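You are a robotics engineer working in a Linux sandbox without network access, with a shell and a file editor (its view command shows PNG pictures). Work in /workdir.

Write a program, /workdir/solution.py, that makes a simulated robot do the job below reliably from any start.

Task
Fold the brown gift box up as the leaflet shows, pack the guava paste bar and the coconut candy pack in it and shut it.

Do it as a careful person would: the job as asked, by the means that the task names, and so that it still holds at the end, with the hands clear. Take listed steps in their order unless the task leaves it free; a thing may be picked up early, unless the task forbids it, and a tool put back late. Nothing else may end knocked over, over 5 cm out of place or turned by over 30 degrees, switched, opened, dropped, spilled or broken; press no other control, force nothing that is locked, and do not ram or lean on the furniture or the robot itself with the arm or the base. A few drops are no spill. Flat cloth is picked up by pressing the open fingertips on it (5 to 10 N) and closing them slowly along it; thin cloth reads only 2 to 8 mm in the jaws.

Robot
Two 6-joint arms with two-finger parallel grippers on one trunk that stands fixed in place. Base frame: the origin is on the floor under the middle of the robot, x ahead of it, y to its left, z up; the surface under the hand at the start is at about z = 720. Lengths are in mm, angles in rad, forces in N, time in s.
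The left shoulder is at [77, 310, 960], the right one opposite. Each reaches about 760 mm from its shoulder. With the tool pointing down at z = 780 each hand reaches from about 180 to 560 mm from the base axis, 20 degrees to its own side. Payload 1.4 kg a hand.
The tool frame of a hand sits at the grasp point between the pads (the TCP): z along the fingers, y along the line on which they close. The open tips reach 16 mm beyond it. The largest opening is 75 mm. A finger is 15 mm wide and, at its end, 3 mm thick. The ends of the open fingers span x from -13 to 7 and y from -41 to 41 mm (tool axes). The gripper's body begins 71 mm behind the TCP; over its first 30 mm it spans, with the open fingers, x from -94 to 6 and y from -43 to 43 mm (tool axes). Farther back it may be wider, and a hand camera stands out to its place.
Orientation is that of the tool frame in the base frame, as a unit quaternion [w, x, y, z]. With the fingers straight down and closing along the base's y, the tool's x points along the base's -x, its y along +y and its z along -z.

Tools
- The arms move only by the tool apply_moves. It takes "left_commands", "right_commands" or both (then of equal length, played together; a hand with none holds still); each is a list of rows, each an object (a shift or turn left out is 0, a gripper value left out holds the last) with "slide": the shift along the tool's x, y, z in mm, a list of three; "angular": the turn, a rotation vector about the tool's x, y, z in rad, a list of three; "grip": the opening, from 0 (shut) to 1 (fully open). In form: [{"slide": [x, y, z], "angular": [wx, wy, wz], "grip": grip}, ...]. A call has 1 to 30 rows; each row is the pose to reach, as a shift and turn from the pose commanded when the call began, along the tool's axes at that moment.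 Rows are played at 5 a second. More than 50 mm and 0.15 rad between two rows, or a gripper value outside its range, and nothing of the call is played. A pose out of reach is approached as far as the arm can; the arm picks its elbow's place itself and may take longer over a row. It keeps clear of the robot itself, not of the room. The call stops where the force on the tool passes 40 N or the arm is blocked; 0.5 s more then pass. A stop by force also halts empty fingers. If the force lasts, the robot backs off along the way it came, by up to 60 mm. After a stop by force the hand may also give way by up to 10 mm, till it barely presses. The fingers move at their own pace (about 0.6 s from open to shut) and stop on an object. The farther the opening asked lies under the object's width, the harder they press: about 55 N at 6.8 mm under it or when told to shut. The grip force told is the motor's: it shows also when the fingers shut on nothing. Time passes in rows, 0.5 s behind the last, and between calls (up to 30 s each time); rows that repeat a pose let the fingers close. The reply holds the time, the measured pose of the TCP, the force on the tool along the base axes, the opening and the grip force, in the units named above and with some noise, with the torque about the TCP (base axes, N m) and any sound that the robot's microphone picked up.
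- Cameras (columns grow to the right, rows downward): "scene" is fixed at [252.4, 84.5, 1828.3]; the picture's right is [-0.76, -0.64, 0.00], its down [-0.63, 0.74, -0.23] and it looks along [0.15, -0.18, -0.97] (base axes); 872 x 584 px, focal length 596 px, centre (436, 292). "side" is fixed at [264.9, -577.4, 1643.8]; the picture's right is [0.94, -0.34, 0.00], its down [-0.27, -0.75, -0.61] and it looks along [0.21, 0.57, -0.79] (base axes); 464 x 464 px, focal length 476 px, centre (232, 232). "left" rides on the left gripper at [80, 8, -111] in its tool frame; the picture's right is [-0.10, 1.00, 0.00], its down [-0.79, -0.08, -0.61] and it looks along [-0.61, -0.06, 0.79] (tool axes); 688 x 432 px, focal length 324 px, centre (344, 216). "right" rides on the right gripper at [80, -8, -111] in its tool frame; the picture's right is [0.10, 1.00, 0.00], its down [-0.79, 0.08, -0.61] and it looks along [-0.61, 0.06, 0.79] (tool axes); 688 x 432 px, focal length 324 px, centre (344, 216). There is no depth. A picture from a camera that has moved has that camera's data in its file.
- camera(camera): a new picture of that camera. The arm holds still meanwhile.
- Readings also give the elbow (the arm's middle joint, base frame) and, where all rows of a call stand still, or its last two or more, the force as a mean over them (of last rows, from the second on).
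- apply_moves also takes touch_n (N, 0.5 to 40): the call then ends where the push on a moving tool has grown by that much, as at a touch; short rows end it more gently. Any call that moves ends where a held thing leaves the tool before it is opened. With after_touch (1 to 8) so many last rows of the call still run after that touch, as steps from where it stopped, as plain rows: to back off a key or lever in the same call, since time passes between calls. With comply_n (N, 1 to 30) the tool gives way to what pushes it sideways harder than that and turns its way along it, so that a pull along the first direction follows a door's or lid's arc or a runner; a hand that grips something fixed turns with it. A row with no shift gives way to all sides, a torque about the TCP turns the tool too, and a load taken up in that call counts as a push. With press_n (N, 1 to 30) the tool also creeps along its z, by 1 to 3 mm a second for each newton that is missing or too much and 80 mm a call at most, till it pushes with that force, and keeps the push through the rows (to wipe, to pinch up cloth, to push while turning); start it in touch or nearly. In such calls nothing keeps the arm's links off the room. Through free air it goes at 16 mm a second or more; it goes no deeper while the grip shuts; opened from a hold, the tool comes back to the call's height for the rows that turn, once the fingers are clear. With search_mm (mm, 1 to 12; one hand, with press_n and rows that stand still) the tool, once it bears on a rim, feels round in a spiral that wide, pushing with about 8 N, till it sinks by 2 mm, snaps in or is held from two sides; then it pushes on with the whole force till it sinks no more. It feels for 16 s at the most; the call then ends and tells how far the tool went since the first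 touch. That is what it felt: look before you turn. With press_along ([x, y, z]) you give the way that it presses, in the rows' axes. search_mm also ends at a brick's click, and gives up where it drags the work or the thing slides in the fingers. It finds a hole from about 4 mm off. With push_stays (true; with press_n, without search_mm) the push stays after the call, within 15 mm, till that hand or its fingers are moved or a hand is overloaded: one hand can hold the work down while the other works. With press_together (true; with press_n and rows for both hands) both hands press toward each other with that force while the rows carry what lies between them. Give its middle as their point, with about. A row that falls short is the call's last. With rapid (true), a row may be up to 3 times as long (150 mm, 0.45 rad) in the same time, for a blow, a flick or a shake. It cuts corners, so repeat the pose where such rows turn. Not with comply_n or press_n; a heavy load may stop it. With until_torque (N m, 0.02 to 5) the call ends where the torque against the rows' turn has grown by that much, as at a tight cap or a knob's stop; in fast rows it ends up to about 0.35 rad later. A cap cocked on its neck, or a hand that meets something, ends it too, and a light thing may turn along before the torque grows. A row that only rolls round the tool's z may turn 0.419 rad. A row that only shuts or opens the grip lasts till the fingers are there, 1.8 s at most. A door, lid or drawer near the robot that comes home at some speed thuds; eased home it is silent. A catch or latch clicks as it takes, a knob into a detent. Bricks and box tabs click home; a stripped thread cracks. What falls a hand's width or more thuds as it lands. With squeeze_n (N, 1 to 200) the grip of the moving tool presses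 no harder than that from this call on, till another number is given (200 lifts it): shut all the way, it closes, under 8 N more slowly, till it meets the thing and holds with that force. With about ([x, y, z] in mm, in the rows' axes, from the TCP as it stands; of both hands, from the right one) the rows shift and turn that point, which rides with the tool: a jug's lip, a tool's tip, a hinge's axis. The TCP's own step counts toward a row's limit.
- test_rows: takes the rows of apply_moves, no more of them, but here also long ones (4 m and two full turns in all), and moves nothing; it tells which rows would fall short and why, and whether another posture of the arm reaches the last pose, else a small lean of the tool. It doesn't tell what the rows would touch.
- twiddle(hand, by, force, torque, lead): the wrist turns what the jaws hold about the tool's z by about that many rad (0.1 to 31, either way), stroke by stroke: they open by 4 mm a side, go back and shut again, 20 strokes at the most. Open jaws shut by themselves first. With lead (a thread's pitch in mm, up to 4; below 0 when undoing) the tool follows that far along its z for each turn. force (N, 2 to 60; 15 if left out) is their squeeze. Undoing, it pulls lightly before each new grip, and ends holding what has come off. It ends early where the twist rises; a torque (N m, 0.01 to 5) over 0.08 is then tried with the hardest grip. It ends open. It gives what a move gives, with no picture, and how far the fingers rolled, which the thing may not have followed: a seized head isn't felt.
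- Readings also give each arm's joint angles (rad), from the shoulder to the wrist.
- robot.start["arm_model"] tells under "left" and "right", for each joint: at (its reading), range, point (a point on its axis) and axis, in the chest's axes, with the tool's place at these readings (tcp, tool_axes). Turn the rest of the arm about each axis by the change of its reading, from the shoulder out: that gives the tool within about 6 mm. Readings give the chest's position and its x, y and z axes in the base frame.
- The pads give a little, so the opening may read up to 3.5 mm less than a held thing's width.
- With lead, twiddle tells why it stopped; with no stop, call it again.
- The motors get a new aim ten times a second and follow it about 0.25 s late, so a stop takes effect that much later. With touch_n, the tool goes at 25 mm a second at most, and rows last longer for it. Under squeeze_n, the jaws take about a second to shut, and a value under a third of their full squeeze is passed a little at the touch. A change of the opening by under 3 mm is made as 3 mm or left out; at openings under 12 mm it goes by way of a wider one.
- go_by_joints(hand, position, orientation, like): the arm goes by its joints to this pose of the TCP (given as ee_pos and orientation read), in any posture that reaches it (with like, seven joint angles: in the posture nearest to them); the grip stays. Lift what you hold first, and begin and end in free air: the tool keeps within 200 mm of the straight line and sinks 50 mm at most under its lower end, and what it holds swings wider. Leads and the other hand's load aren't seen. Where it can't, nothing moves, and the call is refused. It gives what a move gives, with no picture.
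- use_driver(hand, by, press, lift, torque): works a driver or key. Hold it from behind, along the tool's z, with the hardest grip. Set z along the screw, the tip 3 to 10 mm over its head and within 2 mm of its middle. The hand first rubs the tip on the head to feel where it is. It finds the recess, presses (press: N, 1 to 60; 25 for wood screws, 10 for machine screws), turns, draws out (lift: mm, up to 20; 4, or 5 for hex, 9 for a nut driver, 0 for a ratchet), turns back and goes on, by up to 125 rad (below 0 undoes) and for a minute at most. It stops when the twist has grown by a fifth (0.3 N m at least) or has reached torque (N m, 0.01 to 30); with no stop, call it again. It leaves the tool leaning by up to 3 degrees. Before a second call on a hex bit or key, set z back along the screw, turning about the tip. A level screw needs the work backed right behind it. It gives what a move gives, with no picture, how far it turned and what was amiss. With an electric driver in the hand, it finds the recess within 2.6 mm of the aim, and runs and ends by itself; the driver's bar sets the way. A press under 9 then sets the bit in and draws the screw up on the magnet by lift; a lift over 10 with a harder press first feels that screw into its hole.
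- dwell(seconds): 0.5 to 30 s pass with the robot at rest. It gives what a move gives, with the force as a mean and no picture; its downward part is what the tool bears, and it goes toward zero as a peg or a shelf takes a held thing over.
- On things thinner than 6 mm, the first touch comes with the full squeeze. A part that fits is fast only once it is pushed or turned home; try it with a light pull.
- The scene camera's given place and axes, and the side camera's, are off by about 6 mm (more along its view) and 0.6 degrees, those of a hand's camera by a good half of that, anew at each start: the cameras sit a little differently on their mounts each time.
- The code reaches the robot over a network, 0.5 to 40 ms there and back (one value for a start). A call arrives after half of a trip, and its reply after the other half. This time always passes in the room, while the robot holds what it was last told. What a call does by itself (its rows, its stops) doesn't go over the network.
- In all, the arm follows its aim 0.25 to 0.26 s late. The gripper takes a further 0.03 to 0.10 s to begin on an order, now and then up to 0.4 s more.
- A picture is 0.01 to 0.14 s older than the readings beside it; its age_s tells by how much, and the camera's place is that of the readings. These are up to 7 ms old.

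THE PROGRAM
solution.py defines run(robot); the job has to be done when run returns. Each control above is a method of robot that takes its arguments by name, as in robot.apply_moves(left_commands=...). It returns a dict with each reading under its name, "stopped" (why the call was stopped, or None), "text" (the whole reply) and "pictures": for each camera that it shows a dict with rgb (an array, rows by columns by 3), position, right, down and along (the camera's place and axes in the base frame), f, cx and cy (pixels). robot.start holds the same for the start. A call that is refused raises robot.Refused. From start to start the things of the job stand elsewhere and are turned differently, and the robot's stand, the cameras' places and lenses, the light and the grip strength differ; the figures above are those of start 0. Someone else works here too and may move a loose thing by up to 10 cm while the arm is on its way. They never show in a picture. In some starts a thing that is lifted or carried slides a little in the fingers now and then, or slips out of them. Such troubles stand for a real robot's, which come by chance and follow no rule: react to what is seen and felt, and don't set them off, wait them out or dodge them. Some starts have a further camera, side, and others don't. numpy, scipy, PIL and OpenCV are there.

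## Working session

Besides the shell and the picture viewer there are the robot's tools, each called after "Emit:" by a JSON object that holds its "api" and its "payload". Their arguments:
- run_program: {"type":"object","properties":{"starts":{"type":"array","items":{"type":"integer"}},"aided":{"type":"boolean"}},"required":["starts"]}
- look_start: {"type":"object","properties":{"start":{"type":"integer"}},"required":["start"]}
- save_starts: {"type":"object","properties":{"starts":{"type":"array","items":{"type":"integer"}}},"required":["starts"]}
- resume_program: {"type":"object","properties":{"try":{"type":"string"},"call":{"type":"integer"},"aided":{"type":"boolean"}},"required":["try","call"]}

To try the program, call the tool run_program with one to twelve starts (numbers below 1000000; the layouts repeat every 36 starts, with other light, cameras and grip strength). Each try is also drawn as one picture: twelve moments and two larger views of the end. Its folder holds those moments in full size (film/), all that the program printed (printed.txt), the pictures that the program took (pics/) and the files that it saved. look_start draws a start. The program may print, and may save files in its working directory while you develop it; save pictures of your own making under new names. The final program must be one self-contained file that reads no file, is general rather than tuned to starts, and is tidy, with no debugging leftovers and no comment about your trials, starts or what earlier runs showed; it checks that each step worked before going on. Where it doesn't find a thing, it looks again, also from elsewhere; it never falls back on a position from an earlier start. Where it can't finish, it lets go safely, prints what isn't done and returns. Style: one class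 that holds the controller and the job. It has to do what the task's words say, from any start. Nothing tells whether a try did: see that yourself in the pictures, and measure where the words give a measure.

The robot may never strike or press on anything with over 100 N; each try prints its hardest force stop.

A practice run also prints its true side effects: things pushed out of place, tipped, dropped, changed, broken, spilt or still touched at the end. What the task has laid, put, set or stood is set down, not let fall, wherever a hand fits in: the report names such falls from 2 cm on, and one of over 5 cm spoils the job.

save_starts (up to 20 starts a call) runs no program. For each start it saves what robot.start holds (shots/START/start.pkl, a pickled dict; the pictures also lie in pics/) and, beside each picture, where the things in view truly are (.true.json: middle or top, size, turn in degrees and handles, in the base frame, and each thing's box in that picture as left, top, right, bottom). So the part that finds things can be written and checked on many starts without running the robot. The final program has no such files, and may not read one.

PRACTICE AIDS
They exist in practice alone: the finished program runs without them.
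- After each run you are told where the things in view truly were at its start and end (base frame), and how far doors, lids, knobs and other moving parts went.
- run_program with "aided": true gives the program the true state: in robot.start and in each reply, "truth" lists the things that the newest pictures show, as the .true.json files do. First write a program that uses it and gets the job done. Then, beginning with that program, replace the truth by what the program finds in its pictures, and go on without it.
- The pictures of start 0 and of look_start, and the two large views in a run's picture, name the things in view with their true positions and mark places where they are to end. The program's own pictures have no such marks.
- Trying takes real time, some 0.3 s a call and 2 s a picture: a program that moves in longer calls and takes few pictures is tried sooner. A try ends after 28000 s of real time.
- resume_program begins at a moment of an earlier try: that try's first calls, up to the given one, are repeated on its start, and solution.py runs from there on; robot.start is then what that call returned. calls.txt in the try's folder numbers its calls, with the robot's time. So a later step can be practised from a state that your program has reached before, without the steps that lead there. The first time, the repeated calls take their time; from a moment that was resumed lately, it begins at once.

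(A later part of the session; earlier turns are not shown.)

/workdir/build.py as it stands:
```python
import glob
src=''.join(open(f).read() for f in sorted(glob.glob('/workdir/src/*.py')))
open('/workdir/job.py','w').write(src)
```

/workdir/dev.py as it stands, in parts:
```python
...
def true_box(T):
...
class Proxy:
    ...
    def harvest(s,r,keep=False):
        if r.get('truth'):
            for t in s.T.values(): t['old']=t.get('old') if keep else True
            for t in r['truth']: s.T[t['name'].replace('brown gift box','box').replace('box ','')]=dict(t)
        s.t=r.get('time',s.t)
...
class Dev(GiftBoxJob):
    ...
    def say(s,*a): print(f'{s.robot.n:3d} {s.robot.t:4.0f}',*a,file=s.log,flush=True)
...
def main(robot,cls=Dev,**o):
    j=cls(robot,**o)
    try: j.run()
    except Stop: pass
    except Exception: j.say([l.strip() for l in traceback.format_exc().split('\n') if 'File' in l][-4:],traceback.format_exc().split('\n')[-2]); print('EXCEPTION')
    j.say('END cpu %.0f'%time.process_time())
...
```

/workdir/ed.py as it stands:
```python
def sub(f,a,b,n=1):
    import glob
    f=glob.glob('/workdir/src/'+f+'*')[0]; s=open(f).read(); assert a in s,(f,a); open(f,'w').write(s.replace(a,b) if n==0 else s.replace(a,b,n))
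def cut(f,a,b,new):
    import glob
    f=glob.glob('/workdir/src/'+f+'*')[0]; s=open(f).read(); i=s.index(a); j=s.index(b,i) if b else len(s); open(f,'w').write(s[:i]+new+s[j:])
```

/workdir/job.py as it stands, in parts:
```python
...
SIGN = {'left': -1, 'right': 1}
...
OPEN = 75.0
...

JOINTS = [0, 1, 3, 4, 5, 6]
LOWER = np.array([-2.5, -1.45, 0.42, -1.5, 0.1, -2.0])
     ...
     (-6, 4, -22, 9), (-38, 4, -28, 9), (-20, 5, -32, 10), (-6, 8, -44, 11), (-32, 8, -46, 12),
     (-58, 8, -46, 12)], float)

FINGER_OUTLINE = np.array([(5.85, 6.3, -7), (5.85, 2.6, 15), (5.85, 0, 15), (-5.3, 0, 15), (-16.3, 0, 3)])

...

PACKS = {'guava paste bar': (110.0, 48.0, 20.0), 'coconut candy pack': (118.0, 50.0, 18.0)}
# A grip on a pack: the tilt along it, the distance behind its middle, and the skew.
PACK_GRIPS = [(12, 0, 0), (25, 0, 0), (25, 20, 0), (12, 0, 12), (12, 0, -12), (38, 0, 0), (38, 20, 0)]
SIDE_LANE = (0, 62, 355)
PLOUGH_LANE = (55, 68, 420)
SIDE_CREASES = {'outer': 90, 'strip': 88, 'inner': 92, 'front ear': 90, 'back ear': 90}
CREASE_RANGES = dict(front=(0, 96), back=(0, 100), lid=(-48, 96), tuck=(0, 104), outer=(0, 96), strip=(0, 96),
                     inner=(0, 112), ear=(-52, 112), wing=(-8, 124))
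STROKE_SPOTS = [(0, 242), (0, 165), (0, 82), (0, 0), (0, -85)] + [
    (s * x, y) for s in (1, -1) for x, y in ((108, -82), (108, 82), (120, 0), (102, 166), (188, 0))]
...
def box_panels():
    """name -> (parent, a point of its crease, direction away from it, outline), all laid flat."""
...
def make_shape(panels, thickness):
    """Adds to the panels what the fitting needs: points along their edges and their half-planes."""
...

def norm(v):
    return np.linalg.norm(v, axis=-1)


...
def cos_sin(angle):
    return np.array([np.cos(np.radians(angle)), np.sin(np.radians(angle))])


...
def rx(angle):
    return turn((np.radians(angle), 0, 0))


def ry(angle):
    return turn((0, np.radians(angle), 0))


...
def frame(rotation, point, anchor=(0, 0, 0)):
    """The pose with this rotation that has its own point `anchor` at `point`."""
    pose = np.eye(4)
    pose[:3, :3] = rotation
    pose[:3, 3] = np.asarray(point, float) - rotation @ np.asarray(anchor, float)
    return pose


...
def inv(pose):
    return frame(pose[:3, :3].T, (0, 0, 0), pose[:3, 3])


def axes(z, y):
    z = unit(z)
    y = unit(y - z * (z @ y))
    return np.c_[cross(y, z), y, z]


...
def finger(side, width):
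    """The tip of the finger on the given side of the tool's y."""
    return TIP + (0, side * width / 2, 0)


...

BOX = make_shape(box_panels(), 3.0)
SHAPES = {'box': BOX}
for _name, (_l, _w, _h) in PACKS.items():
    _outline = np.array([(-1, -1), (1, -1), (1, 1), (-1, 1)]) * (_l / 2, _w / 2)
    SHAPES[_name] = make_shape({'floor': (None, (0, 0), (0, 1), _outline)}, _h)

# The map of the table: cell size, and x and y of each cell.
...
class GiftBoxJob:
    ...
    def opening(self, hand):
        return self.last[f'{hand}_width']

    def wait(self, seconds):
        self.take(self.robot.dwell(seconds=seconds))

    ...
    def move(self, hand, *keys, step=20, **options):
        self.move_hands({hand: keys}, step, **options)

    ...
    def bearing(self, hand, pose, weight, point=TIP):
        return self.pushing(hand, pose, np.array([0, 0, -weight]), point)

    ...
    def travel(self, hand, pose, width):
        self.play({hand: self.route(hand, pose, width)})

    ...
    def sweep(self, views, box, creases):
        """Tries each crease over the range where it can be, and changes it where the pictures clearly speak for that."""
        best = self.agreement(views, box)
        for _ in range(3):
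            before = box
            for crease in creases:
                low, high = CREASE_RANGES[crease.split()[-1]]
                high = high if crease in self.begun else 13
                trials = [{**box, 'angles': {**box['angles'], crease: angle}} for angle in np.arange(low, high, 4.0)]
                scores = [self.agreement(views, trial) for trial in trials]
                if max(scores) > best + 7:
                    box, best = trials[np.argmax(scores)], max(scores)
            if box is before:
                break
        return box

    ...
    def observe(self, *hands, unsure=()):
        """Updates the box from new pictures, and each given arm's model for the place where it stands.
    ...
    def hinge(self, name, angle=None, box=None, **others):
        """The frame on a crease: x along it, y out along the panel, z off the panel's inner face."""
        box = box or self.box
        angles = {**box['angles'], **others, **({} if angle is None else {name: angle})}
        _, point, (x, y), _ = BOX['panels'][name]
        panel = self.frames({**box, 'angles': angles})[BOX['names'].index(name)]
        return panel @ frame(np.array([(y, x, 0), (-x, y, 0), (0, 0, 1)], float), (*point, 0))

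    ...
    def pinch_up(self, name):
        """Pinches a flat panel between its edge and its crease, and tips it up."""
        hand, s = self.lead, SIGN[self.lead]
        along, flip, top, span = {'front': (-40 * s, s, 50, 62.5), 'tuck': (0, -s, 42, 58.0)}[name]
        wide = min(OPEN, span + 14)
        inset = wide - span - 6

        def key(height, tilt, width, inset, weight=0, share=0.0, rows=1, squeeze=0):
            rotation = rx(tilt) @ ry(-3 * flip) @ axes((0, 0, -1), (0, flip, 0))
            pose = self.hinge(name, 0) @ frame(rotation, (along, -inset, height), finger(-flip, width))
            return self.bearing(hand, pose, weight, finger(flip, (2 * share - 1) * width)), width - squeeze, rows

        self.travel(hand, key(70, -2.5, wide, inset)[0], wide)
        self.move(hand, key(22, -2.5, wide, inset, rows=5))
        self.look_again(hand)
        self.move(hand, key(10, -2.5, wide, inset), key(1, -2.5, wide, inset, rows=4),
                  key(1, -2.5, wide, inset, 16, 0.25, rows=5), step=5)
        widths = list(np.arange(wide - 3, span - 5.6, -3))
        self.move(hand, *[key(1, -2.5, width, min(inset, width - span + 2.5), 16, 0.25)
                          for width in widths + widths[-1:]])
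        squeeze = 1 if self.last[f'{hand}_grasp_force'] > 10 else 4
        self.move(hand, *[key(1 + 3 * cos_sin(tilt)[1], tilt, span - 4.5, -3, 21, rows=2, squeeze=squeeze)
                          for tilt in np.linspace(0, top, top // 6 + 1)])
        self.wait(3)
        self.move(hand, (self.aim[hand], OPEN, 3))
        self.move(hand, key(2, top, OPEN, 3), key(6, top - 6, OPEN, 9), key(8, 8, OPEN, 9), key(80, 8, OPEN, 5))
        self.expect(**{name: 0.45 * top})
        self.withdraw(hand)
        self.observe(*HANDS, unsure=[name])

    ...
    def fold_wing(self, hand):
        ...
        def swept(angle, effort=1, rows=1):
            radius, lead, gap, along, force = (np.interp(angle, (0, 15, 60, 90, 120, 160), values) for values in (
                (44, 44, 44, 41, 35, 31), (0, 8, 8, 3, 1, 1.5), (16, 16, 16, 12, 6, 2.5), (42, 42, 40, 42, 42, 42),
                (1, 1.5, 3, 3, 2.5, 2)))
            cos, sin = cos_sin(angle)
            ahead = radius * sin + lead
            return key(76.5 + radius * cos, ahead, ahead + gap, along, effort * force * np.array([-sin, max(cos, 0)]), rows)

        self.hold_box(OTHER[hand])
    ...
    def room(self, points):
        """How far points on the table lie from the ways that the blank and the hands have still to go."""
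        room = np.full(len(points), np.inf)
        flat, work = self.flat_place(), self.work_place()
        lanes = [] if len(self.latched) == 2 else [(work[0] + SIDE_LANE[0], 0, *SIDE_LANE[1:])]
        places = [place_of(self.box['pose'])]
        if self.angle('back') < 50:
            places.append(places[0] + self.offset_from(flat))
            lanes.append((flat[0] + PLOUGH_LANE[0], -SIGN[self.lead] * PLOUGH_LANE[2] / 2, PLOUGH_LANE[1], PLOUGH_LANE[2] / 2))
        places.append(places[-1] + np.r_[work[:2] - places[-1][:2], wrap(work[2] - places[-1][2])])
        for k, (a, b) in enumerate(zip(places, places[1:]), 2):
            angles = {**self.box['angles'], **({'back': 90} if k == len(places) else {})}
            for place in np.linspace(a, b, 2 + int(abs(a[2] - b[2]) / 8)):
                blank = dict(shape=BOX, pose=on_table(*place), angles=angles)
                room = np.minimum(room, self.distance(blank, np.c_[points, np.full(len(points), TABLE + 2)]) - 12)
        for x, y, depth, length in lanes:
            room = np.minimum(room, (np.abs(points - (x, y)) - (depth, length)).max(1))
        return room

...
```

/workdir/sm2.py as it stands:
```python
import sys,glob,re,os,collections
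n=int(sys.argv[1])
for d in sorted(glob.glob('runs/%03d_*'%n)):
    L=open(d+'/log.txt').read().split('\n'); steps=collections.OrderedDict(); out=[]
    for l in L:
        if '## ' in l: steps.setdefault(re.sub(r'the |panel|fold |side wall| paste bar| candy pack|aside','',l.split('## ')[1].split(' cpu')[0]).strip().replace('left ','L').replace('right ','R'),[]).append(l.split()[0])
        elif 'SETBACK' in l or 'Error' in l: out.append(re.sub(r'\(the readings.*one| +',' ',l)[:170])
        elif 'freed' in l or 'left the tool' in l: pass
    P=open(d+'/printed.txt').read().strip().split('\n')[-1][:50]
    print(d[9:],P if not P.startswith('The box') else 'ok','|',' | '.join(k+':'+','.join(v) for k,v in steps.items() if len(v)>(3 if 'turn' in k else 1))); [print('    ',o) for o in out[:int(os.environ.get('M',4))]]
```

```bash
cd /workdir && cut -c1-170 runs/097_start89/log.txt; ls runs/096_start89/pics | sed -n 30,50p | xargs
```

```text
/workdir/runs/096_start89/rec/ck126.pkl
126  164 ck 126
126  164 ## fold the front panel cpu 1
128  171     . pinch_up  l[-40.4 -82.9  34.8] lag[ 0.2  0.6 -3.4] w74.8 box[399.   -5.2   1.3] t0 
129  171     . pinch_up  l[-40.  -82.9  24. ] lag[-0.1  0.6 -2.2] w74.8 box[399.   -5.2   1.3] t0 
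131  171   obs pinch_up/look_again [394.9  -9.4   0.8] l[-1.  -0.3  0.6] err[-4.1 -4.1 -0.5] 
132  173     . pinch_up  l[-41.6 -82.4   9.3] lag[ 1.5  0.1 -1.7] w74.8 box[399.   -5.2   1.3] t0 
133  174     . pinch_up  l[-40.9 -83.6   2. ] lag[-0.1  2.8 -5.7] w74.8 box[399.   -5.2   1.3] t0 
134  176     . pinch_up  l[-40.4 -83.6   1.1] lag[ -4.1   8.6 -22.8] w74.5 box[399.   -5.2   1.3] t0 
135  177     . pinch_up  l[-41.1 -83.9   0.4] lag[ -6.7  14.6 -40.1] w74.5 box[399.   -5.2   1.3] t0 
136  178     . pinch_up  l[-41.7 -83.8  -0.5] lag[ -8.8  18.9 -52.7] w74.5 box[399.   -5.2   1.3] t0 
137  180     . pinch_up  l[-41.6 -81.7  -0.1] lag[ -9.3  20.6 -52.5] w66.0 box[399.   -6.8   1.3] t0 
138  181     . pinch_up  l[-41.2 -84.   -0.1] lag[ -9.7  20.6 -53.1] w58.8 box[399.2  -5.    1.3] t0 
139  182     . pinch_up  l[-41.  -83.4   4.2] lag[-20.2  36.9 -66.1] w55.8 box[399.2  -4.5   1. ] t0 front=8
140  184     . pinch_up  l[-41.6 -79.9   9.3] lag[-31.5  57.2 -67.5] w53.0 box[399.5  -4.5   1.1] t0 front=0
141  185     . pinch_up  l[-43.6 -75.4  14. ] lag[-39.9  70.  -74.2] w52.7 box[399.5  -4.5   1.1] t0 
142  186     . pinch_up  l[-44.4 -71.2  18. ] lag[-45.5  73.5 -83.6] w52.4 box[399.5  -4.5   1.1] t0 
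143  187     . pinch_up  l[-44.7 -68.9  19.5] lag[-46.4  71.2 -88. ] w52.4 box[399.5  -4.5   1.1] t0 
145  192     . pinch_up  l[-44.5 -74.4  27.5] lag[-46.8  76.9 -96.2] w73.4 box[399.5  -4.5   1.1] t0 
146  193     . pinch_up  l[-41.7 -75.3  32.9] lag[-20.4  34.8 -44.2] w74.1 box[399.   -3.2   1.3] t0 
147  195     . pinch_up  l[-39.9 -73.2  33.8] lag[-0.3  2.3 -1. ] w75.1 box[399.5  -0.5   0.9] t0 
148  196     . pinch_up  l[-38.6 -74.   27.2] lag[-1.6  0.1 -2.5] w75.1 box[399.5   3.8   0.6] t0 
149  197     . pinch_up  l[-40.1 -78.6  15.4] lag[-0.1 -0.9 -0.8] w75.1 box[399.5   3.8   0.6] t0 
150  199     . pinch_up  l[-43.5 -82.9  82.9] lag[ 3.4 -0.5  3.7] w75.1 box[399.5   3.8   0.6] t0 
154  202   obs pinch_up [395.   -0.3   0.2] l[-0.2  0.2  0.6] r[-0.1 -0.9 -0.4] err[-4.5 -4.1 -0.5] 
154  202 ## fold the front panel cpu 2
154  202 END cpu 2
036_right.png 040_right.json 040_right.png 043_scene.json 043_scene.png 045_left.json 045_left.png 049_left.json 049_left.png 063_scene.json 063_scene.png 065_right.json 065_right.png 068_right.json 068_right.png 083_scene.json 083_scene.png 087_scene.json 087_scene.png 096_scene.json 096_scene.png
```

```bash
cd /workdir && cat > x1.py <<'EOF'
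from dev import *
class X(Dev):
    def trial(s,name,weight=16,share=.25,tilt0=-2.5,squeeze=None,lift=21,along=None,deep=0):
        hand, sg = s.lead, SIGN[s.lead]
        al, flip, top, span = {'front': (-40 * sg, sg, 50, 62.5), 'tuck': (0, -sg, 42, 58.0)}[name]
        along=al if along is None else along
        wide = min(OPEN, span + 14); inset = wide - span - 6
        def key(height, tilt, width, inset, weight=0, share=0.0, rows=1, squeeze=0):
            rotation = rx(tilt) @ ry(-3 * flip) @ axes((0, 0, -1), (0, flip, 0))
            pose = s.hinge(name, 0) @ frame(rotation, (along, -inset, height), finger(-flip, width))
            return s.bearing(hand, pose, weight, finger(flip, (2 * share - 1) * width)), width - squeeze, rows
        def st():
            s.robot.harvest(s.robot.r.camera(camera='scene'),keep=True); s.robot.n+=1
            B,A=true_box(s.robot.T); return 'w%.1f f%.0f a%.0f y%.1f |'%(s.opening(hand),s.last[hand+'_grasp_force'],A.get(name,-99),(inv(s.box['pose'])@B)[1,3]-y0)
        s.travel(hand, key(70, tilt0, wide, inset)[0], wide)
        s.move(hand, key(22, tilt0, wide, inset, rows=5))
        s.observe(hand); y0=(inv(s.box['pose'])@true_box(s.robot.T)[0])[1,3]
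        s.move(hand, key(10, tilt0, wide, inset), key(1, tilt0, wide, inset, rows=4), key(1, tilt0, wide, inset, weight, share, rows=5), step=5)
        widths = list(np.arange(wide - 3, span - 5.6, -3))
        s.move(hand, *[key(1, tilt0, width, min(inset, width - span + 2.5+deep), weight, share) for width in widths + widths[-1:]])
        t=st()
        sq = squeeze if squeeze is not None else 1 if s.last[f'{hand}_grasp_force'] > 10 else 4
        for part in ((0,6),(12,)):
            s.move(hand, *[key(1 + 3 * cos_sin(tilt)[1], tilt, span - 4.5, -3+deep, lift, rows=2, squeeze=sq) for tilt in part]); t+=st()
        s.move(hand, key(2,0,span-4.5,-3,10,rows=3)); s.move(hand,key(2,0,span-4.5,-3,0,rows=3),key(6,0,OPEN,3,rows=3),key(60,0,OPEN,5)); t+=st()
        return t
    def pinch_up(s,name):
        for v in s.o['variants']:
            t=s.trial(name,**v); s.say('RES',v,t)
        raise Stop
EOF
cat > solution.py <<'EOF'
import sys; sys.path.insert(0,'/workdir')
import dev,x1
def run(robot): dev.main(robot,x1.X,resume=96,variants=[{},dict(squeeze=1),dict(weight=22,lift=26),dict(share=0.05),dict(share=.45),dict(deep=3),dict(along=0),{}])
EOF
```

```text
(no output)
```

Emit:
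{"api": "resume_program", "payload": {"try": "096_start89", "call": 126, "aided": true}}

```text
start 89: the program ran to its end; ended at 290 s after 112 calls; force stops 0; side effects: none; picture: runs/098_start89/film.png
truly, at the start (base frame, mm): brown gift box middle [448.0, 0.0, 721.0], turned 0.0 degrees; guava paste bar middle [489.0, 355.0, 730.0], turned 16.0 degrees; brown gift box inside top [448.0, 4.0, 723.0], turned 0.0 degrees; coconut candy pack middle [376.0, -320.0, 729.0], turned 54.0 degrees; brown gift box left front ear middle [341.0, -82.0, 721.0], turned to -0.0 degrees (shut 90.0, open 0.0); brown gift box left outer wall middle [328.0, -1.0, 721.0], turned to -0.0 degrees (shut 90.0, open 0.0); brown gift box left wall top middle [293.0, -1.0, 721.0], turned to -0.0 degrees (shut 90.0, open 0.0); brown gift box left inner wall middle [259.0, -1.0, 721.0], turned to -0.0 degrees (shut 90.0, open 0.0); brown gift box front wall middle [449.0, -83.0, 721.0], turned to 0.0 degrees (shut 90.0, open 0.0); brown gift box left lid wing middle [347.0, 164.0, 721.0], turned to 0.0 degrees (shut 90.0, open 0.0); brown gift box left back ear middle [340.0, 81.0, 721.0], turned to 0.0 degrees (shut 90.0, open 0.0); brown gift box lid middle [447.0, 164.0, 721.0], turned to -0.0 degrees (shut 90.0, open 0.0); brown gift box back wall middle [447.0, 83.0, 721.0], turned to -0.0 degrees (shut 90.0, open 0.0); brown gift box tuck flap middle [446.0, 242.0, 721.0], turned to -0.0 degrees (shut 90.0, open 0.0); brown gift box right front ear middle [556.0, -81.0, 721.0], turned to -0.0 degrees (shut 90.0, open 0.0); brown gift box right outer wall middle [568.0, 1.0, 721.0], turned to -0.0 degrees (shut 90.0, open 0.0)
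truly, at the end (base frame, mm): brown gift box middle [401.0, 3.0, 722.0], turned 2.0 degrees; guava paste bar middle [491.0, 487.0, 730.0], turned 0.0 degrees; brown gift box inside top [401.0, 7.0, 723.0], turned 2.0 degrees; coconut candy pack middle [372.0, -402.0, 729.0], turned 0.0 degrees; brown gift box front wall middle [403.0, -80.0, 722.0], turned to 0.0 degrees (shut 90.0, open 0.0); brown gift box left front ear middle [296.0, -82.0, 722.0], turned to 0.0 degrees (shut 90.0, open 0.0); brown gift box left outer wall middle [281.0, -1.0, 722.0], turned to 0.0 degrees (shut 90.0, open 0.0); brown gift box left wall top middle [246.0, -2.0, 722.0], turned to -0.0 degrees (shut 90.0, open 0.0); brown gift box right front ear middle [511.0, -76.0, 722.0], turned to 0.0 degrees (shut 90.0, open 0.0); brown gift box left inner wall middle [212.0, -3.0, 722.0], turned to -0.0 degrees (shut 90.0, open 0.0); brown gift box back wall middle [398.0, 86.0, 722.0], turned to -0.0 degrees (shut 90.0, open 0.0); brown gift box left back ear middle [291.0, 81.0, 722.0], turned to 0.0 degrees (shut 90.0, open 0.0); brown gift box right outer wall middle [521.0, 6.0, 722.0], turned to 0.1 degrees (shut 90.0, open 0.0); brown gift box right wall top middle [555.0, 7.0, 722.0], turned to -0.0 degrees (shut 90.0, open 0.0); brown gift box right back ear middle [506.0, 87.0, 722.0], turned to 0.0 degrees (shut 90.0, open 0.0); brown gift box right inner wall middle [589.0, 8.0, 722.0], turned to -0.0 degrees (shut 90.0, open 0.0)
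truly, parts that move: brown gift box left front ear turns from 90 (shut) to 0 (open) degrees: -0 at the start, -0 to -0 on the way, 0 at the end; brown gift box left outer wall turns from 90 (shut) to 0 (open) degrees: -0 at the start, -0 to 0.2 on the way, 0 at the end; brown gift box left wall top turns from 90 (shut) to 0 (open) degrees: -0 at the start, -0 to -0 on the way, -0 at the end; brown gift box left inner wall turns from 90 (shut) to 0 (open) degrees: -0 at the start, -0 to -0 on the way, -0 at the end; brown gift box front wall turns from 90 (shut) to 0 (open) degrees: 0 at the start, 0 to 14 on the way, 0 at the end; brown gift box left lid wing turns from 90 (shut) to 0 (open) degrees: 0 at the start, 0 to 0 on the way, 0 at the end; brown gift box left back ear turns from 90 (shut) to 0 (open) degrees: 0 at the start, 0 to 0 on the way, 0 at the end; brown gift box lid turns from 90 (shut) to 0 (open) degrees: -0 at the start, -0 to -0 on the way, -0 at the end
```

```bash
cd /workdir && grep -E "RES|Error" runs/098_start89/log.txt | cut -c1-200
```

```text
140  183 RES {} w58.1 f6 a0 y0.7 |w55.8 f9 a8 y1.0 |w53.7 f0 a0 y0.7 |w74.5 f0 a0 y1.0 |
154  198 RES {'squeeze': 1} w58.8 f7 a0 y0.7 |w58.8 f7 a7 y0.7 |w58.5 f7 a13 y0.7 |w75.1 f0 a-0 y0.7 |
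168  214 RES {'weight': 22, 'lift': 26} w59.8 f13 a0 y-1.0 |w59.8 f13 a8 y-1.0 |w59.8 f13 a13 y-1.0 |w75.1 f0 a0 y1.0 |
182  229 RES {'share': 0.05} w58.5 f8 a1 y0.2 |w55.8 f10 a8 y0.7 |w55.8 f10 a14 y0.7 |w74.5 f0 a0 y1.7 |
196  245 RES {'share': 0.45} w58.5 f8 a0 y0.0 |w58.1 f20 a7 y0.0 |w58.1 f20 a13 y0.0 |w74.8 f0 a0 y-0.5 |
210  260 RES {'deep': 3} w59.2 f9 a1 y-0.0 |w56.1 f10 a9 y0.5 |w56.1 f10 a14 y0.5 |w75.1 f0 a0 y0.7 |
224  275 RES {'along': 0} w57.1 f0 a0 y1.0 |w53.7 f0 a0 y1.0 |w53.7 f0 a0 y1.0 |w74.8 f0 a0 y1.2 |
238  290 RES {} w58.5 f8 a1 y0.5 |w56.4 f10 a8 y0.5 |w56.4 f10 a13 y0.5 |w74.8 f0 a0 y1.7 |
```

```bash
cd /workdir && grep -B1 -m1 "## fold the front" runs/086_start66/log.txt; grep -B1 -m1 "## fold the tuck" runs/086_start66/log.txt; python sm2.py 86 | grep -E "^start"; python sm2.py 83 | grep -E "^start" | cut -c1-200; cat > solution.py <<'EOF'
import sys; sys.path.insert(0,'/workdir')
import dev,x1
def run(robot): dev.main(robot,x1.X,resume=86,variants=[dict(squeeze=1),dict(weight=22,lift=26,squeeze=1),dict(weight=19,lift=23,share=.35,squeeze=1),dict(share=.45,squeeze=1),dict(deep=3,squeeze=1),dict(squeeze=4),dict(weight=22,lift=26,share=.4,squeeze=3)])
EOF
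```

```text
119  163 ck 119
119  163 ## fold the front panel cpu 11
start39 ok | tuck:150,402
start56 ok | tuck:150,400
start58 ok | tuck:150,403
start59 Not done: could not shut the lid. | tuck:150,395 | shut lid:528,566,578,590
start61 Not done: could not lock the right side wall. | turn blank:53,64,74,203 | front:130,144 | back:172,203 | lock right:307,358,409
start63 ok | tuck:140,385
start64 ok | turn blank:70,80,90,100 | front:156,170 | tuck:184,438 | shut lid:574,613
start66 Not done: could not fold the front panel. | turn blank:53,63,147,185,223 | front:119,133,147,171,185,209,223
start68 ok | tuck:150,401
start69 ok | tuck:154,404
start70 ok | turn blank:70,80,90,100 | front:156,170 | tuck:184,444
start71 ok | tuck:150,400
start37 Not done: could not fold the right wing panel. | front:136,150,164 | tuck:178,435 | Rwing:499,531,553,575
start39 Not done: could not find the guava paste bar. | tuck:150,399 | find guava:432,435,438
start41 Not done: could not lock the right side wall. | lock right:342,379,416
start44 ok | front:119,133,147 | tuck:171,422
start45 ok | tuck:162,410
start47 Not done: could not fold the right wing panel. | tuck:160,413 | Rwing:484,516,538,560
start48 Not done: could not shut the lid. | tuck:135,390 | Rwing:454,486 | shut lid:548,566,569,582
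start49 ok | tuck:143,401 | Lwing:505,542
start50 ok | front:146,160 | tuck:174,421 | Rwing:492,524
start51 Not done: could not fold the tuck panel. | front:119,133 | tuck:147,401,414,424,434
start52 ok | tuck:150,398 | Rwing:462,494
start57 ok | tuck:147,394
```

Emit:
{"api": "resume_program", "payload": {"try": "086_start66", "call": 119, "aided": true}}

```text
start 66: the program ran to its end; ended at 308 s after 123 calls; force stops 1, the hardest at 40 N; side effects: none; picture: runs/099_start66/film.png
truly, at the start (base frame, mm): brown gift box middle [365.0, -94.0, 721.0], turned -67.0 degrees; guava paste bar middle [328.0, 270.0, 730.0], turned -51.0 degrees; brown gift box inside top [369.0, -92.0, 723.0], turned -67.0 degrees; coconut candy pack middle [525.0, -447.0, 729.0], turned 151.0 degrees; brown gift box right front ear middle [333.0, -225.0, 721.0], turned to -0.0 degrees (shut 90.0, open 0.0); brown gift box right outer wall middle [412.0, -204.0, 721.0], turned to -0.0 degrees (shut 90.0, open 0.0); brown gift box right wall top middle [426.0, -236.0, 721.0], turned to -0.0 degrees (shut 90.0, open 0.0); brown gift box front wall middle [289.0, -126.0, 721.0], turned to 0.0 degrees (shut 90.0, open 0.0); brown gift box left wall top middle [304.0, 49.0, 721.0], turned to -0.0 degrees (shut 90.0, open 0.0); brown gift box left inner wall middle [291.0, 80.0, 721.0], turned to -0.0 degrees (shut 90.0, open 0.0); brown gift box right inner wall middle [440.0, -267.0, 721.0], turned to -0.0 degrees (shut 90.0, open 0.0); brown gift box left outer wall middle [318.0, 17.0, 721.0], turned to -0.0 degrees (shut 90.0, open 0.0); brown gift box left front ear middle [248.0, -27.0, 721.0], turned to -0.0 degrees (shut 90.0, open 0.0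); brown gift box right back ear middle [482.0, -160.0, 721.0], turned to 0.0 degrees (shut 90.0, open 0.0); brown gift box left back ear middle [398.0, 37.0, 721.0], turned to 0.0 degrees (shut 90.0, open 0.0); brown gift box back wall middle [442.0, -61.0, 721.0], turned to -0.0 degrees (shut 90.0, open 0.0)
truly, at the end (base frame, mm): brown gift box middle [392.0, 8.0, 722.0], turned -5.0 degrees; guava paste bar middle [344.0, 475.0, 730.0], turned 1.0 degrees; brown gift box inside top [393.0, 12.0, 723.0], turned -5.0 degrees; coconut candy pack middle [525.0, -447.0, 729.0], turned 151.0 degrees; brown gift box front wall middle [386.0, -75.0, 722.0], turned to 0.0 degrees (shut 90.0, open 0.0); brown gift box left front ear middle [279.0, -65.0, 722.0], turned to 0.1 degrees (shut 90.0, open 0.0); brown gift box left outer wall middle [273.0, 17.0, 722.0], turned to 0.1 degrees (shut 90.0, open 0.0); brown gift box left wall top middle [238.0, 20.0, 722.0], turned to -0.0 degrees (shut 90.0, open 0.0); brown gift box right front ear middle [493.0, -82.0, 722.0], turned to 0.2 degrees (shut 90.0, open 0.0); brown gift box left inner wall middle [204.0, 23.0, 722.0], turned to -0.0 degrees (shut 90.0, open 0.0); brown gift box back wall middle [399.0, 91.0, 722.0], turned to 0.0 degrees (shut 90.0, open 0.0); brown gift box left back ear middle [292.0, 98.0, 722.0], turned to 0.0 degrees (shut 90.0, open 0.0); brown gift box right outer wall middle [512.0, -2.0, 722.0], turned to 0.2 degrees (shut 90.0, open 0.0); brown gift box right wall top middle [547.0, -4.0, 722.0], turned to -0.0 degrees (shut 90.0, open 0.0); brown gift box right back ear middle [506.0, 81.0, 722.0], turned to 0.1 degrees (shut 90.0, open 0.0); brown gift box right inner wall middle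 [580.0, -7.0, 722.0], turned to -0.0 degrees (shut 90.0, open 0.0)
truly, parts that move: brown gift box right front ear turns from 90 (shut) to 0 (open) degrees: -0 at the start, -0 to 0.2 on the way, 0.2 at the end; brown gift box right outer wall turns from 90 (shut) to 0 (open) degrees: -0 at the start, -0 to 0.3 on the way, 0.2 at the end; brown gift box right wall top turns from 90 (shut) to 0 (open) degrees: -0 at the start, -0 to -0 on the way, -0 at the end; brown gift box front wall turns from 90 (shut) to 0 (open) degrees: 0 at the start, 0 to 14.5 on the way, 0 at the end; brown gift box left wall top turns from 90 (shut) to 0 (open) degrees: -0 at the start, -0 to -0 on the way, -0 at the end; brown gift box left inner wall turns from 90 (shut) to 0 (open) degrees: -0 at the start, -0 to -0 on the way, -0 at the end; brown gift box right inner wall turns from 90 (shut) to 0 (open) degrees: -0 at the start, -0 to -0 on the way, -0 at the end; brown gift box left outer wall turns from 90 (shut) to 0 (open) degrees: -0 at the start, -0 to 0.2 on the way, 0.1 at the end
Trying again to fold the front panel: a move was stopped: stopped in row 5 (left hand): the force on the tool passed its limit at 40 N (the readings are from after the stop); the commanded pose is now the measured one.
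```

```bash
cd /workdir && grep -E "RES|Error|SETB" runs/099_start66/log.txt | cut -c1-200
```

```text
133  182 RES {'squeeze': 1} w57.8 f5 a0 y-0.2 |w57.8 f5 a8 y-0.2 |w56.4 f0 a0 y-0.2 |w74.9 f0 a0 y-0.2 |
139  191    SETBACK a move was stopped: stopped in row 5 (left hand): the force on the tool passed its limit at 40 N (the readings are from after the stop); the commanded pose is now the measured one 
158  217 RES {'squeeze': 1} w58.3 f9 a1 y0.0 |w58.3 f10 a8 y0.0 |w58.3 f9 a14 y0.0 |w74.9 f0 a0 y5.9 |
172  233 RES {'weight': 22, 'lift': 26, 'squeeze': 1} w58.3 f9 a0 y-0.7 |w58.3 f8 a7 y-0.7 |w58.1 f9 a13 y-0.7 |w74.9 f0 a1 y4.1 |
186  248 RES {'weight': 19, 'lift': 23, 'share': 0.35, 'squeeze': 1} w58.6 f9 a1 y-0.5 |w58.6 f9 a8 y-0.5 |w58.6 f9 a14 y-0.5 |w74.9 f0 a1 y0.0 |
200  263 RES {'share': 0.45, 'squeeze': 1} w58.8 f9 a1 y-0.7 |w58.8 f10 a8 y-0.7 |w58.8 f9 a14 y-0.7 |w74.9 f0 a1 y0.5 |
214  277 RES {'deep': 3, 'squeeze': 1} w58.8 f8 a1 y-0.7 |w58.8 f8 a8 y-0.7 |w58.8 f8 a14 y-0.7 |w74.9 f0 a1 y1.3 |
228  292 RES {'squeeze': 4} w57.8 f7 a1 y-0.7 |w55.7 f11 a9 y-0.7 |w55.7 f10 a14 y-0.7 |w74.6 f0 a0 y0.5 |
242  308 RES {'weight': 22, 'lift': 26, 'share': 0.4, 'squeeze': 3} w59.0 f13 a0 y-1.5 |w58.3 f16 a7 y-1.5 |w58.3 f16 a14 y-1.5 |w74.9 f0 a0 y-0.8 |
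```

```bash
cd /workdir && cat > e.py <<'EOF'
from ed import *
cut('e',"                  key(1, -2.5, wide, inset, 16, 0.25, rows=5), step=5)","        self.wait(3)",'''                  key(1, -2.5, wide, inset, 18, 0.3, rows=5), step=5)
        widths = list(np.arange(wide - 3, span - 5.6, -3))
        self.move(hand, *[key(1, -2.5, width, min(inset, width - span + 2.5), 18, 0.3)
                          for width in widths + widths[-1:]])
        # The inner fingertip holds by friction, so a weak pinch calls for more weight on it.
        weight, squeeze = (21, 1) if self.last[f'{hand}_grasp_force'] > 8 else (24, 4)
        self.move(hand, *[key(1 + 3 * cos_sin(tilt)[1], tilt, span - 4.5, -3, weight, rows=2, squeeze=squeeze)
                          for tilt in np.linspace(0, top, top // 6 + 1)])
''')
sub('c','"""Tries each crease over the range where it can be, and changes it where the pictures clearly speak for that."""','"""Tries each crease over its range, and changes it where the pictures clearly speak for that."""')
sub('f',"""            return key(76.5 + radius * cos, ahead, ahead + gap, along, effort * force * np.array([-sin, max(cos, 0)]), rows)
""","""            push = effort * force * np.array([-sin, max(cos, 0)])
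            return key(76.5 + radius * cos, ahead, ahead + gap, along, push, rows)
""")
sub('g',"""            lanes.append((flat[0] + PLOUGH_LANE[0], -SIGN[self.lead] * PLOUGH_LANE[2] / 2, PLOUGH_LANE[1], PLOUGH_LANE[2] / 2))
""","""            ahead, depth, length = PLOUGH_LANE
            lanes.append((flat[0] + ahead, -SIGN[self.lead] * length / 2, depth, length / 2))
""")
sub('a',"SIDE_LANE = (0, 62, 355)\n","# The strips of table that the hands sweep: how far ahead of the box, half their depth, and their length.\nSIDE_LANE = (0, 62, 355)\n")
sub('a',"SIDE_CREASES = {","# The creases' angles in a finished side wall, and the ranges over which creases are looked for.\nSIDE_CREASES = {")
sub('a',"STROKE_SPOTS = [","# Where a fingertip may press on the flat blank to slide it.\nSTROKE_SPOTS = [")
sub('a',"JOINTS = [0, 1, 3, 4, 5, 6]","# The joints that move, their limits (rad), stiffness (N mm/rad), links' weights (N) and give (rad/N mm).\nJOINTS = [0, 1, 3, 4, 5, 6]")
sub('a',"""     (-58, 8, -46, 12)], float)

FINGER_OUTLINE""","""     (-58, 8, -46, 12)], float)
FINGER_OUTLINE""")
sub('a',"PACKS = {","# The packs' length, width and height, in the order of packing.\nPACKS = {")
sub('a',"""BOX = make_shape(box_panels(), 3.0)
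SHAPES = {'box': BOX}
for _name, (_l, _w, _h) in PACKS.items():
    _outline = np.array([(-1, -1), (1, -1), (1, 1), (-1, 1)]) * (_l / 2, _w / 2)
    SHAPES[_name] = make_shape({'floor': (None, (0, 0), (0, 1), _outline)}, _h)
""","""BOX = make_shape(box_panels(), 3.0)
SHAPES = {name: pack_shape(*size) for name, size in PACKS.items()}
""")
sub('a',"def norm(v):","""def pack_shape(length, width, height):
    outline = np.array([(-1, -1), (1, -1), (1, 1), (-1, 1)]) * (length / 2, width / 2)
    return make_shape({'floor': (None, (0, 0), (0, 1), outline)}, height)


def norm(v):""")
EOF
python e.py && python build.py && grep -n "SHAPES\['box'\]\|SHAPES\[" job.py | cut -c1-120; awk 'length>120 {print FILENAME": "FNR": "length}' job.py; python - <<'EOF'
import ast,re
s=open('/workdir/job.py').read(); t=ast.parse(s)
names=[n.name for n in ast.walk(t) if isinstance(n,(ast.FunctionDef,ast.ClassDef))]+[x.id for n in t.body if isinstance(n,ast.Assign) for g in n.targets for x in ast.walk(g) if isinstance(x,ast.Name)]
print([n for n in names if len(re.findall(r'\b'+n+r'\b',s))<2])
for f in ast.walk(t):
    if isinstance(f,ast.FunctionDef):
        st={x.id for x in ast.walk(f) if isinstance(x,ast.Name) and isinstance(x.ctx,ast.Store)}|{a.arg for a in f.args.args}; ld={x.id for x in ast.walk(f) if isinstance(x,ast.Name) and isinstance(x.ctx,ast.Load)}
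        u=st-ld-{'_','self'}
        if u: print(f.name,u)
EOF
cp job.py solution.py; wc -l solution.py; grep -n "open(\|pickle\|import" solution.py
```

```text
1042:        pack = dict(shape=SHAPES[name], pose=on_table(*(near if near is not None else (450, 0)), 0), angles={})
1668:        return at(pose, SHAPES[name]['points'][::4])[:, :2]
1674:        points = at(inv(self.box['pose']) @ self.things[name]['pose'], SHAPES[name]['points'])[:, :2]
1787:        self.things[name] = dict(shape=SHAPES[name], pose=on_table(*place_of(pose)), angles={})
['__init__']
1969 solution.py
7:import itertools
8:import re
10:import cv2
11:import numpy as np
12:from scipy.optimize import least_squares, minimize
```

Emit:
{"api": "run_program", "payload": {"starts": [145,148,149,152,153,155,156,157,158,159,160,165]}}

```text
start 145: the program ran to its end; ended at 881 s after 588 calls; force stops 1, the hardest at 40 N; side effects: none; picture: runs/100_start145/film.png
truly, at the start (base frame, mm): brown gift box middle [417.0, -20.0, 721.0], turned -152.0 degrees; guava paste bar middle [318.0, 289.0, 730.0], turned -158.0 degrees; brown gift box inside top [419.0, -24.0, 723.0], turned -152.0 degrees; coconut candy pack middle [332.0, -362.0, 729.0], turned 144.0 degrees; brown gift box right wall top middle [281.0, -94.0, 721.0], turned to -0.0 degrees (shut 90.0, open 0.0); brown gift box right back ear middle [361.0, -143.0, 721.0], turned to 0.0 degrees (shut 90.0, open 0.0); brown gift box right outer wall middle [312.0, -77.0, 721.0], turned to -0.0 degrees (shut 90.0, open 0.0); brown gift box right inner wall middle [251.0, -110.0, 721.0], turned to -0.0 degrees (shut 90.0, open 0.0); brown gift box right lid wing middle [407.0, -212.0, 721.0], turned to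 0.0 degrees (shut 90.0, open 0.0); brown gift box right front ear middle [284.0, 0.0, 721.0], turned to -0.0 degrees (shut 90.0, open 0.0); brown gift box back wall middle [457.0, -93.0, 721.0], turned to -0.0 degrees (shut 90.0, open 0.0); brown gift box front wall middle [378.0, 53.0, 721.0], turned to 0.0 degrees (shut 90.0, open 0.0); brown gift box lid middle [495.0, -165.0, 721.0], turned to -0.0 degrees (shut 90.0, open 0.0); brown gift box left front ear middle [473.0, 103.0, 721.0], turned to -0.0 degrees (shut 90.0, open 0.0); brown gift box tuck flap middle [533.0, -233.0, 721.0], turned to -0.0 degrees (shut 90.0, open 0.0); brown gift box left outer wall middle [522.0, 37.0, 721.0], turned to -0.0 degrees (shut 90.0, open 0.0)
truly, at the end (base frame, mm): brown gift box middle [419.0, 5.0, 721.0], turned -89.0 degrees; guava paste bar middle [423.0, 4.0, 733.0], turned 90.0 degrees; brown gift box inside top [423.0, 5.0, 723.0], turned -89.0 degrees; coconut candy pack middle [421.0, 4.0, 752.0], turned -89.0 degrees; brown gift box left wall top middle [417.0, 90.0, 784.0], turned to 94.8 degrees (shut 90.0, open 0.0); brown gift box right wall top middle [420.0, -80.0, 784.0], turned to 94.4 degrees (shut 90.0, open 0.0); brown gift box left outer wall middle [417.0, 94.0, 753.0], turned to 89.6 degrees (shut 90.0, open 0.0); brown gift box right outer wall middle [420.0, -83.0, 753.0], turned to 89.6 degrees (shut 90.0, open 0.0); brown gift box left front ear middle [388.0, 90.0, 752.0], turned to 89.4 degrees (shut 90.0, open 0.0); brown gift box right front ear middle [391.0, -80.0, 752.0], turned to 89.4 degrees (shut 90.0, open 0.0); brown gift box left inner wall middle [417.0, 87.0, 753.0], turned to 84.5 degrees (shut 90.0, open 0.0); brown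 gift box right inner wall middle [420.0, -76.0, 753.0], turned to 85.0 degrees (shut 90.0, open 0.0); brown gift box left lid wing middle [419.0, 79.0, 759.0], turned to 97.8 degrees (shut 90.0, open 0.0); brown gift box right lid wing middle [421.0, -69.0, 759.0], turned to 96.2 degrees (shut 90.0, open 0.0); brown gift box left back ear middle [446.0, 91.0, 751.0], turned to 89.5 degrees (shut 90.0, open 0.0); brown gift box right back ear middle [448.0, -79.0, 751.0], turned to 89.5 degrees (shut 90.0, open 0.0)
truly, parts that move: brown gift box right wall top turns from 90 (shut) to 0 (open) degrees: -0 at the start, -0 to 98.1 on the way, 94.4 at the end; brown gift box right back ear turns from 90 (shut) to 0 (open) degrees: 0 at the start, -69.1 to 140.5 on the way, 89.5 at the end; brown gift box right outer wall turns from 90 (shut) to 0 (open) degrees: -0 at the start, -0 to 90.4 on the way, 89.6 at the end; brown gift box right inner wall turns from 90 (shut) to 0 (open) degrees: -0 at the start, -0 to 109.6 on the way, 85 at the end; brown gift box right lid wing turns from 90 (shut) to 0 (open) degrees: 0 at the start, 0 to 167 on the way, 96.2 at the end; brown gift box right front ear turns from 90 (shut) to 0 (open) degrees: -0 at the start, -0 to 152.7 on the way, 89.4 at the end; brown gift box back wall turns from 90 (shut) to 0 (open) degrees: -0 at the start, -0.1 to 158.5 on the way, 90.9 at the end; brown gift box front wall turns from 90 (shut) to 0 (open) degrees: 0 at the start, 0 to 91.2 on the way, 89.2 at the end
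Trying again to fold the front panel: a move was stopped: stopped in row 1 (right hand): the force on the tool passed its limit at 40 N (the readings are from after the stop); the commanded pose is now the measured one.
The box is folded, packed and shut.

start 148: the program ran to its end; ended at 881 s after 576 calls; force stops 0; side effects: none; picture: runs/100_start148/film.png
truly, at the start (base frame, mm): brown gift box middle [318.0, 41.0, 721.0], turned -109.0 degrees; guava paste bar middle [570.0, 322.0, 730.0], turned -133.0 degrees; brown gift box inside top [322.0, 39.0, 723.0], turned -109.0 degrees; coconut candy pack middle [486.0, -255.0, 729.0], turned 4.0 degrees; brown gift box left inner wall middle [381.0, 219.0, 721.0], turned to -0.0 degrees (shut 90.0, open 0.0); brown gift box left wall top middle [369.0, 187.0, 721.0], turned to -0.0 degrees (shut 90.0, open 0.0); brown gift box left outer wall middle [358.0, 154.0, 721.0], turned to -0.0 degrees (shut 90.0, open 0.0); brown gift box left front ear middle [277.0, 169.0, 721.0], turned to -0.0 degrees (shut 90.0, open 0.0); brown gift box left back ear middle [431.0, 115.0, 721.0], turned to 0.0 degrees (shut 90.0, open 0.0); brown gift box left lid wing middle [506.0, 81.0, 721.0], turned to 0.0 degrees (shut 90.0, open 0.0); brown gift box front wall middle [240.0, 68.0, 721.0], turned to 0.0 degrees (shut 90.0, open 0.0); brown gift box back wall middle [397.0, 13.0, 721.0], turned to -0.0 degrees (shut 90.0, open 0.0); brown gift box lid middle [473.0, -14.0, 721.0], turned to -0.0 degrees (shut 90.0, open 0.0); brown gift box right front ear middle [206.0, -34.0, 721.0], turned to -0.0 degrees (shut 90.0, open 0.0); brown gift box right outer wall middle [278.0, -73.0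, 721.0], turned to -0.0 degrees (shut 90.0, open 0.0); brown gift box right back ear middle [359.0, -88.0, 721.0], turned to 0.0 degrees (shut 90.0, open 0.0)
truly, at the end (base frame, mm): brown gift box middle [431.0, -1.0, 721.0], turned -92.0 degrees; guava paste bar middle [435.0, -4.0, 733.0], turned 88.0 degrees; brown gift box inside top [435.0, -1.0, 723.0], turned -92.0 degrees; coconut candy pack middle [436.0, -1.0, 752.0], turned -92.0 degrees; brown gift box right wall top middle [428.0, -86.0, 784.0], turned to 94.6 degrees (shut 90.0, open 0.0); brown gift box left wall top middle [433.0, 84.0, 784.0], turned to 94.8 degrees (shut 90.0, open 0.0); brown gift box right outer wall middle [428.0, -89.0, 753.0], turned to 89.6 degrees (shut 90.0, open 0.0); brown gift box right front ear middle [399.0, -85.0, 752.0], turned to 89.4 degrees (shut 90.0, open 0.0); brown gift box left front ear middle [404.0, 85.0, 752.0], turned to 89.4 degrees (shut 90.0, open 0.0); brown gift box left outer wall middle [433.0, 88.0, 753.0], turned to 89.6 degrees (shut 90.0, open 0.0); brown gift box right inner wall middle [429.0, -82.0, 753.0], turned to 84.8 degrees (shut 90.0, open 0.0); brown gift box right lid wing middle [430.0, -75.0, 759.0], turned to 97.2 degrees (shut 90.0, open 0.0); brown gift box left inner wall middle [433.0, 81.0, 753.0], turned to 84.5 degrees (shut 90.0, open 0.0); brown gift box right back ear middle [457.0, -87.0, 751.0], turned to 89.5 degrees (shut 90.0, open 0.0); brown gift box left lid wing middle [434.0, 73.0, 759.0], turned to 97.7 degrees (shut 90.0, open 0.0); brown gift box left back ear middle [461.0, 83.0, 751.0], turned to 89.5 degrees (shut 90.0, open 0.0)
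truly, parts that move: brown gift box left inner wall turns from 90 (shut) to 0 (open) degrees: -0 at the start, -0 to 109.8 on the way, 84.5 at the end; brown gift box left wall top turns from 90 (shut) to 0 (open) degrees: -0 at the start, -0 to 99.5 on the way, 94.8 at the end; brown gift box left outer wall turns from 90 (shut) to 0 (open) degrees: -0 at the start, -0 to 90.4 on the way, 89.6 at the end; brown gift box left front ear turns from 90 (shut) to 0 (open) degrees: -0 at the start, -0 to 154.7 on the way, 89.4 at the end; brown gift box left back ear turns from 90 (shut) to 0 (open) degrees: 0 at the start, -74.5 to 143.3 on the way, 89.5 at the end; brown gift box left lid wing turns from 90 (shut) to 0 (open) degrees: 0 at the start, -2 to 169.1 on the way, 97.7 at the end; brown gift box front wall turns from 90 (shut) to 0 (open) degrees: 0 at the start, 0 to 91.2 on the way, 89.2 at the end; brown gift box back wall turns from 90 (shut) to 0 (open) degrees: -0 at the start, -0 to 160.1 on the way, 90.8 at the end
The box is folded, packed and shut.

start 149: the program ran to its end; ended at 860 s after 574 calls; force stops 0; side effects: none; picture: runs/100_start149/film.png
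truly, at the start (base frame, mm): brown gift box middle [455.0, -69.0, 721.0], turned 28.0 degrees; guava paste bar middle [350.0, 366.0, 730.0], turned 157.0 degrees; brown gift box inside top [453.0, -65.0, 723.0], turned 28.0 degrees; coconut candy pack middle [413.0, -311.0, 729.0], turned 100.0 degrees; brown gift box tuck flap middle [343.0, 146.0, 721.0], turned to -0.0 degrees (shut 90.0, open 0.0); brown gift box left wall top middle [317.0, -140.0, 721.0], turned to -0.0 degrees (shut 90.0, open 0.0); brown gift box lid middle [379.0, 77.0, 721.0], turned to -0.0 degrees (shut 90.0, open 0.0); brown gift box left inner wall middle [287.0, -156.0, 721.0], turned to -0.0 degrees (shut 90.0, open 0.0); brown gift box left outer wall middle [348.0, -124.0, 721.0], turned to -0.0 degrees (shut 90.0, open 0.0); brown gift box left lid wing middle [290.0, 31.0, 721.0], turned to 0.0 degrees (shut 90.0, open 0.0); brown gift box left back ear middle [322.0, -46.0, 721.0], turned to 0.0 degrees (shut 90.0, open 0.0); brown gift box left front ear middle [397.0, -191.0, 721.0], turned to -0.0 degrees (shut 90.0, open 0.0); brown gift box back wall middle [416.0, 5.0, 721.0], turned to -0.0 degrees (shut 90.0, open 0.0); brown gift box right lid wing middle [467.0, 123.0, 721.0], turned to 0.0 degrees (shut 90.0, open 0.0); brown gift box front wall middle [493.0, -142.0, 721.0], turned to 0.0 degrees (shut 90.0, open 0.0); brown gift box right back ear middle [512.0, 53.0, 721.0], turned to 0.0 degrees (shut 90.0, open 0.0)
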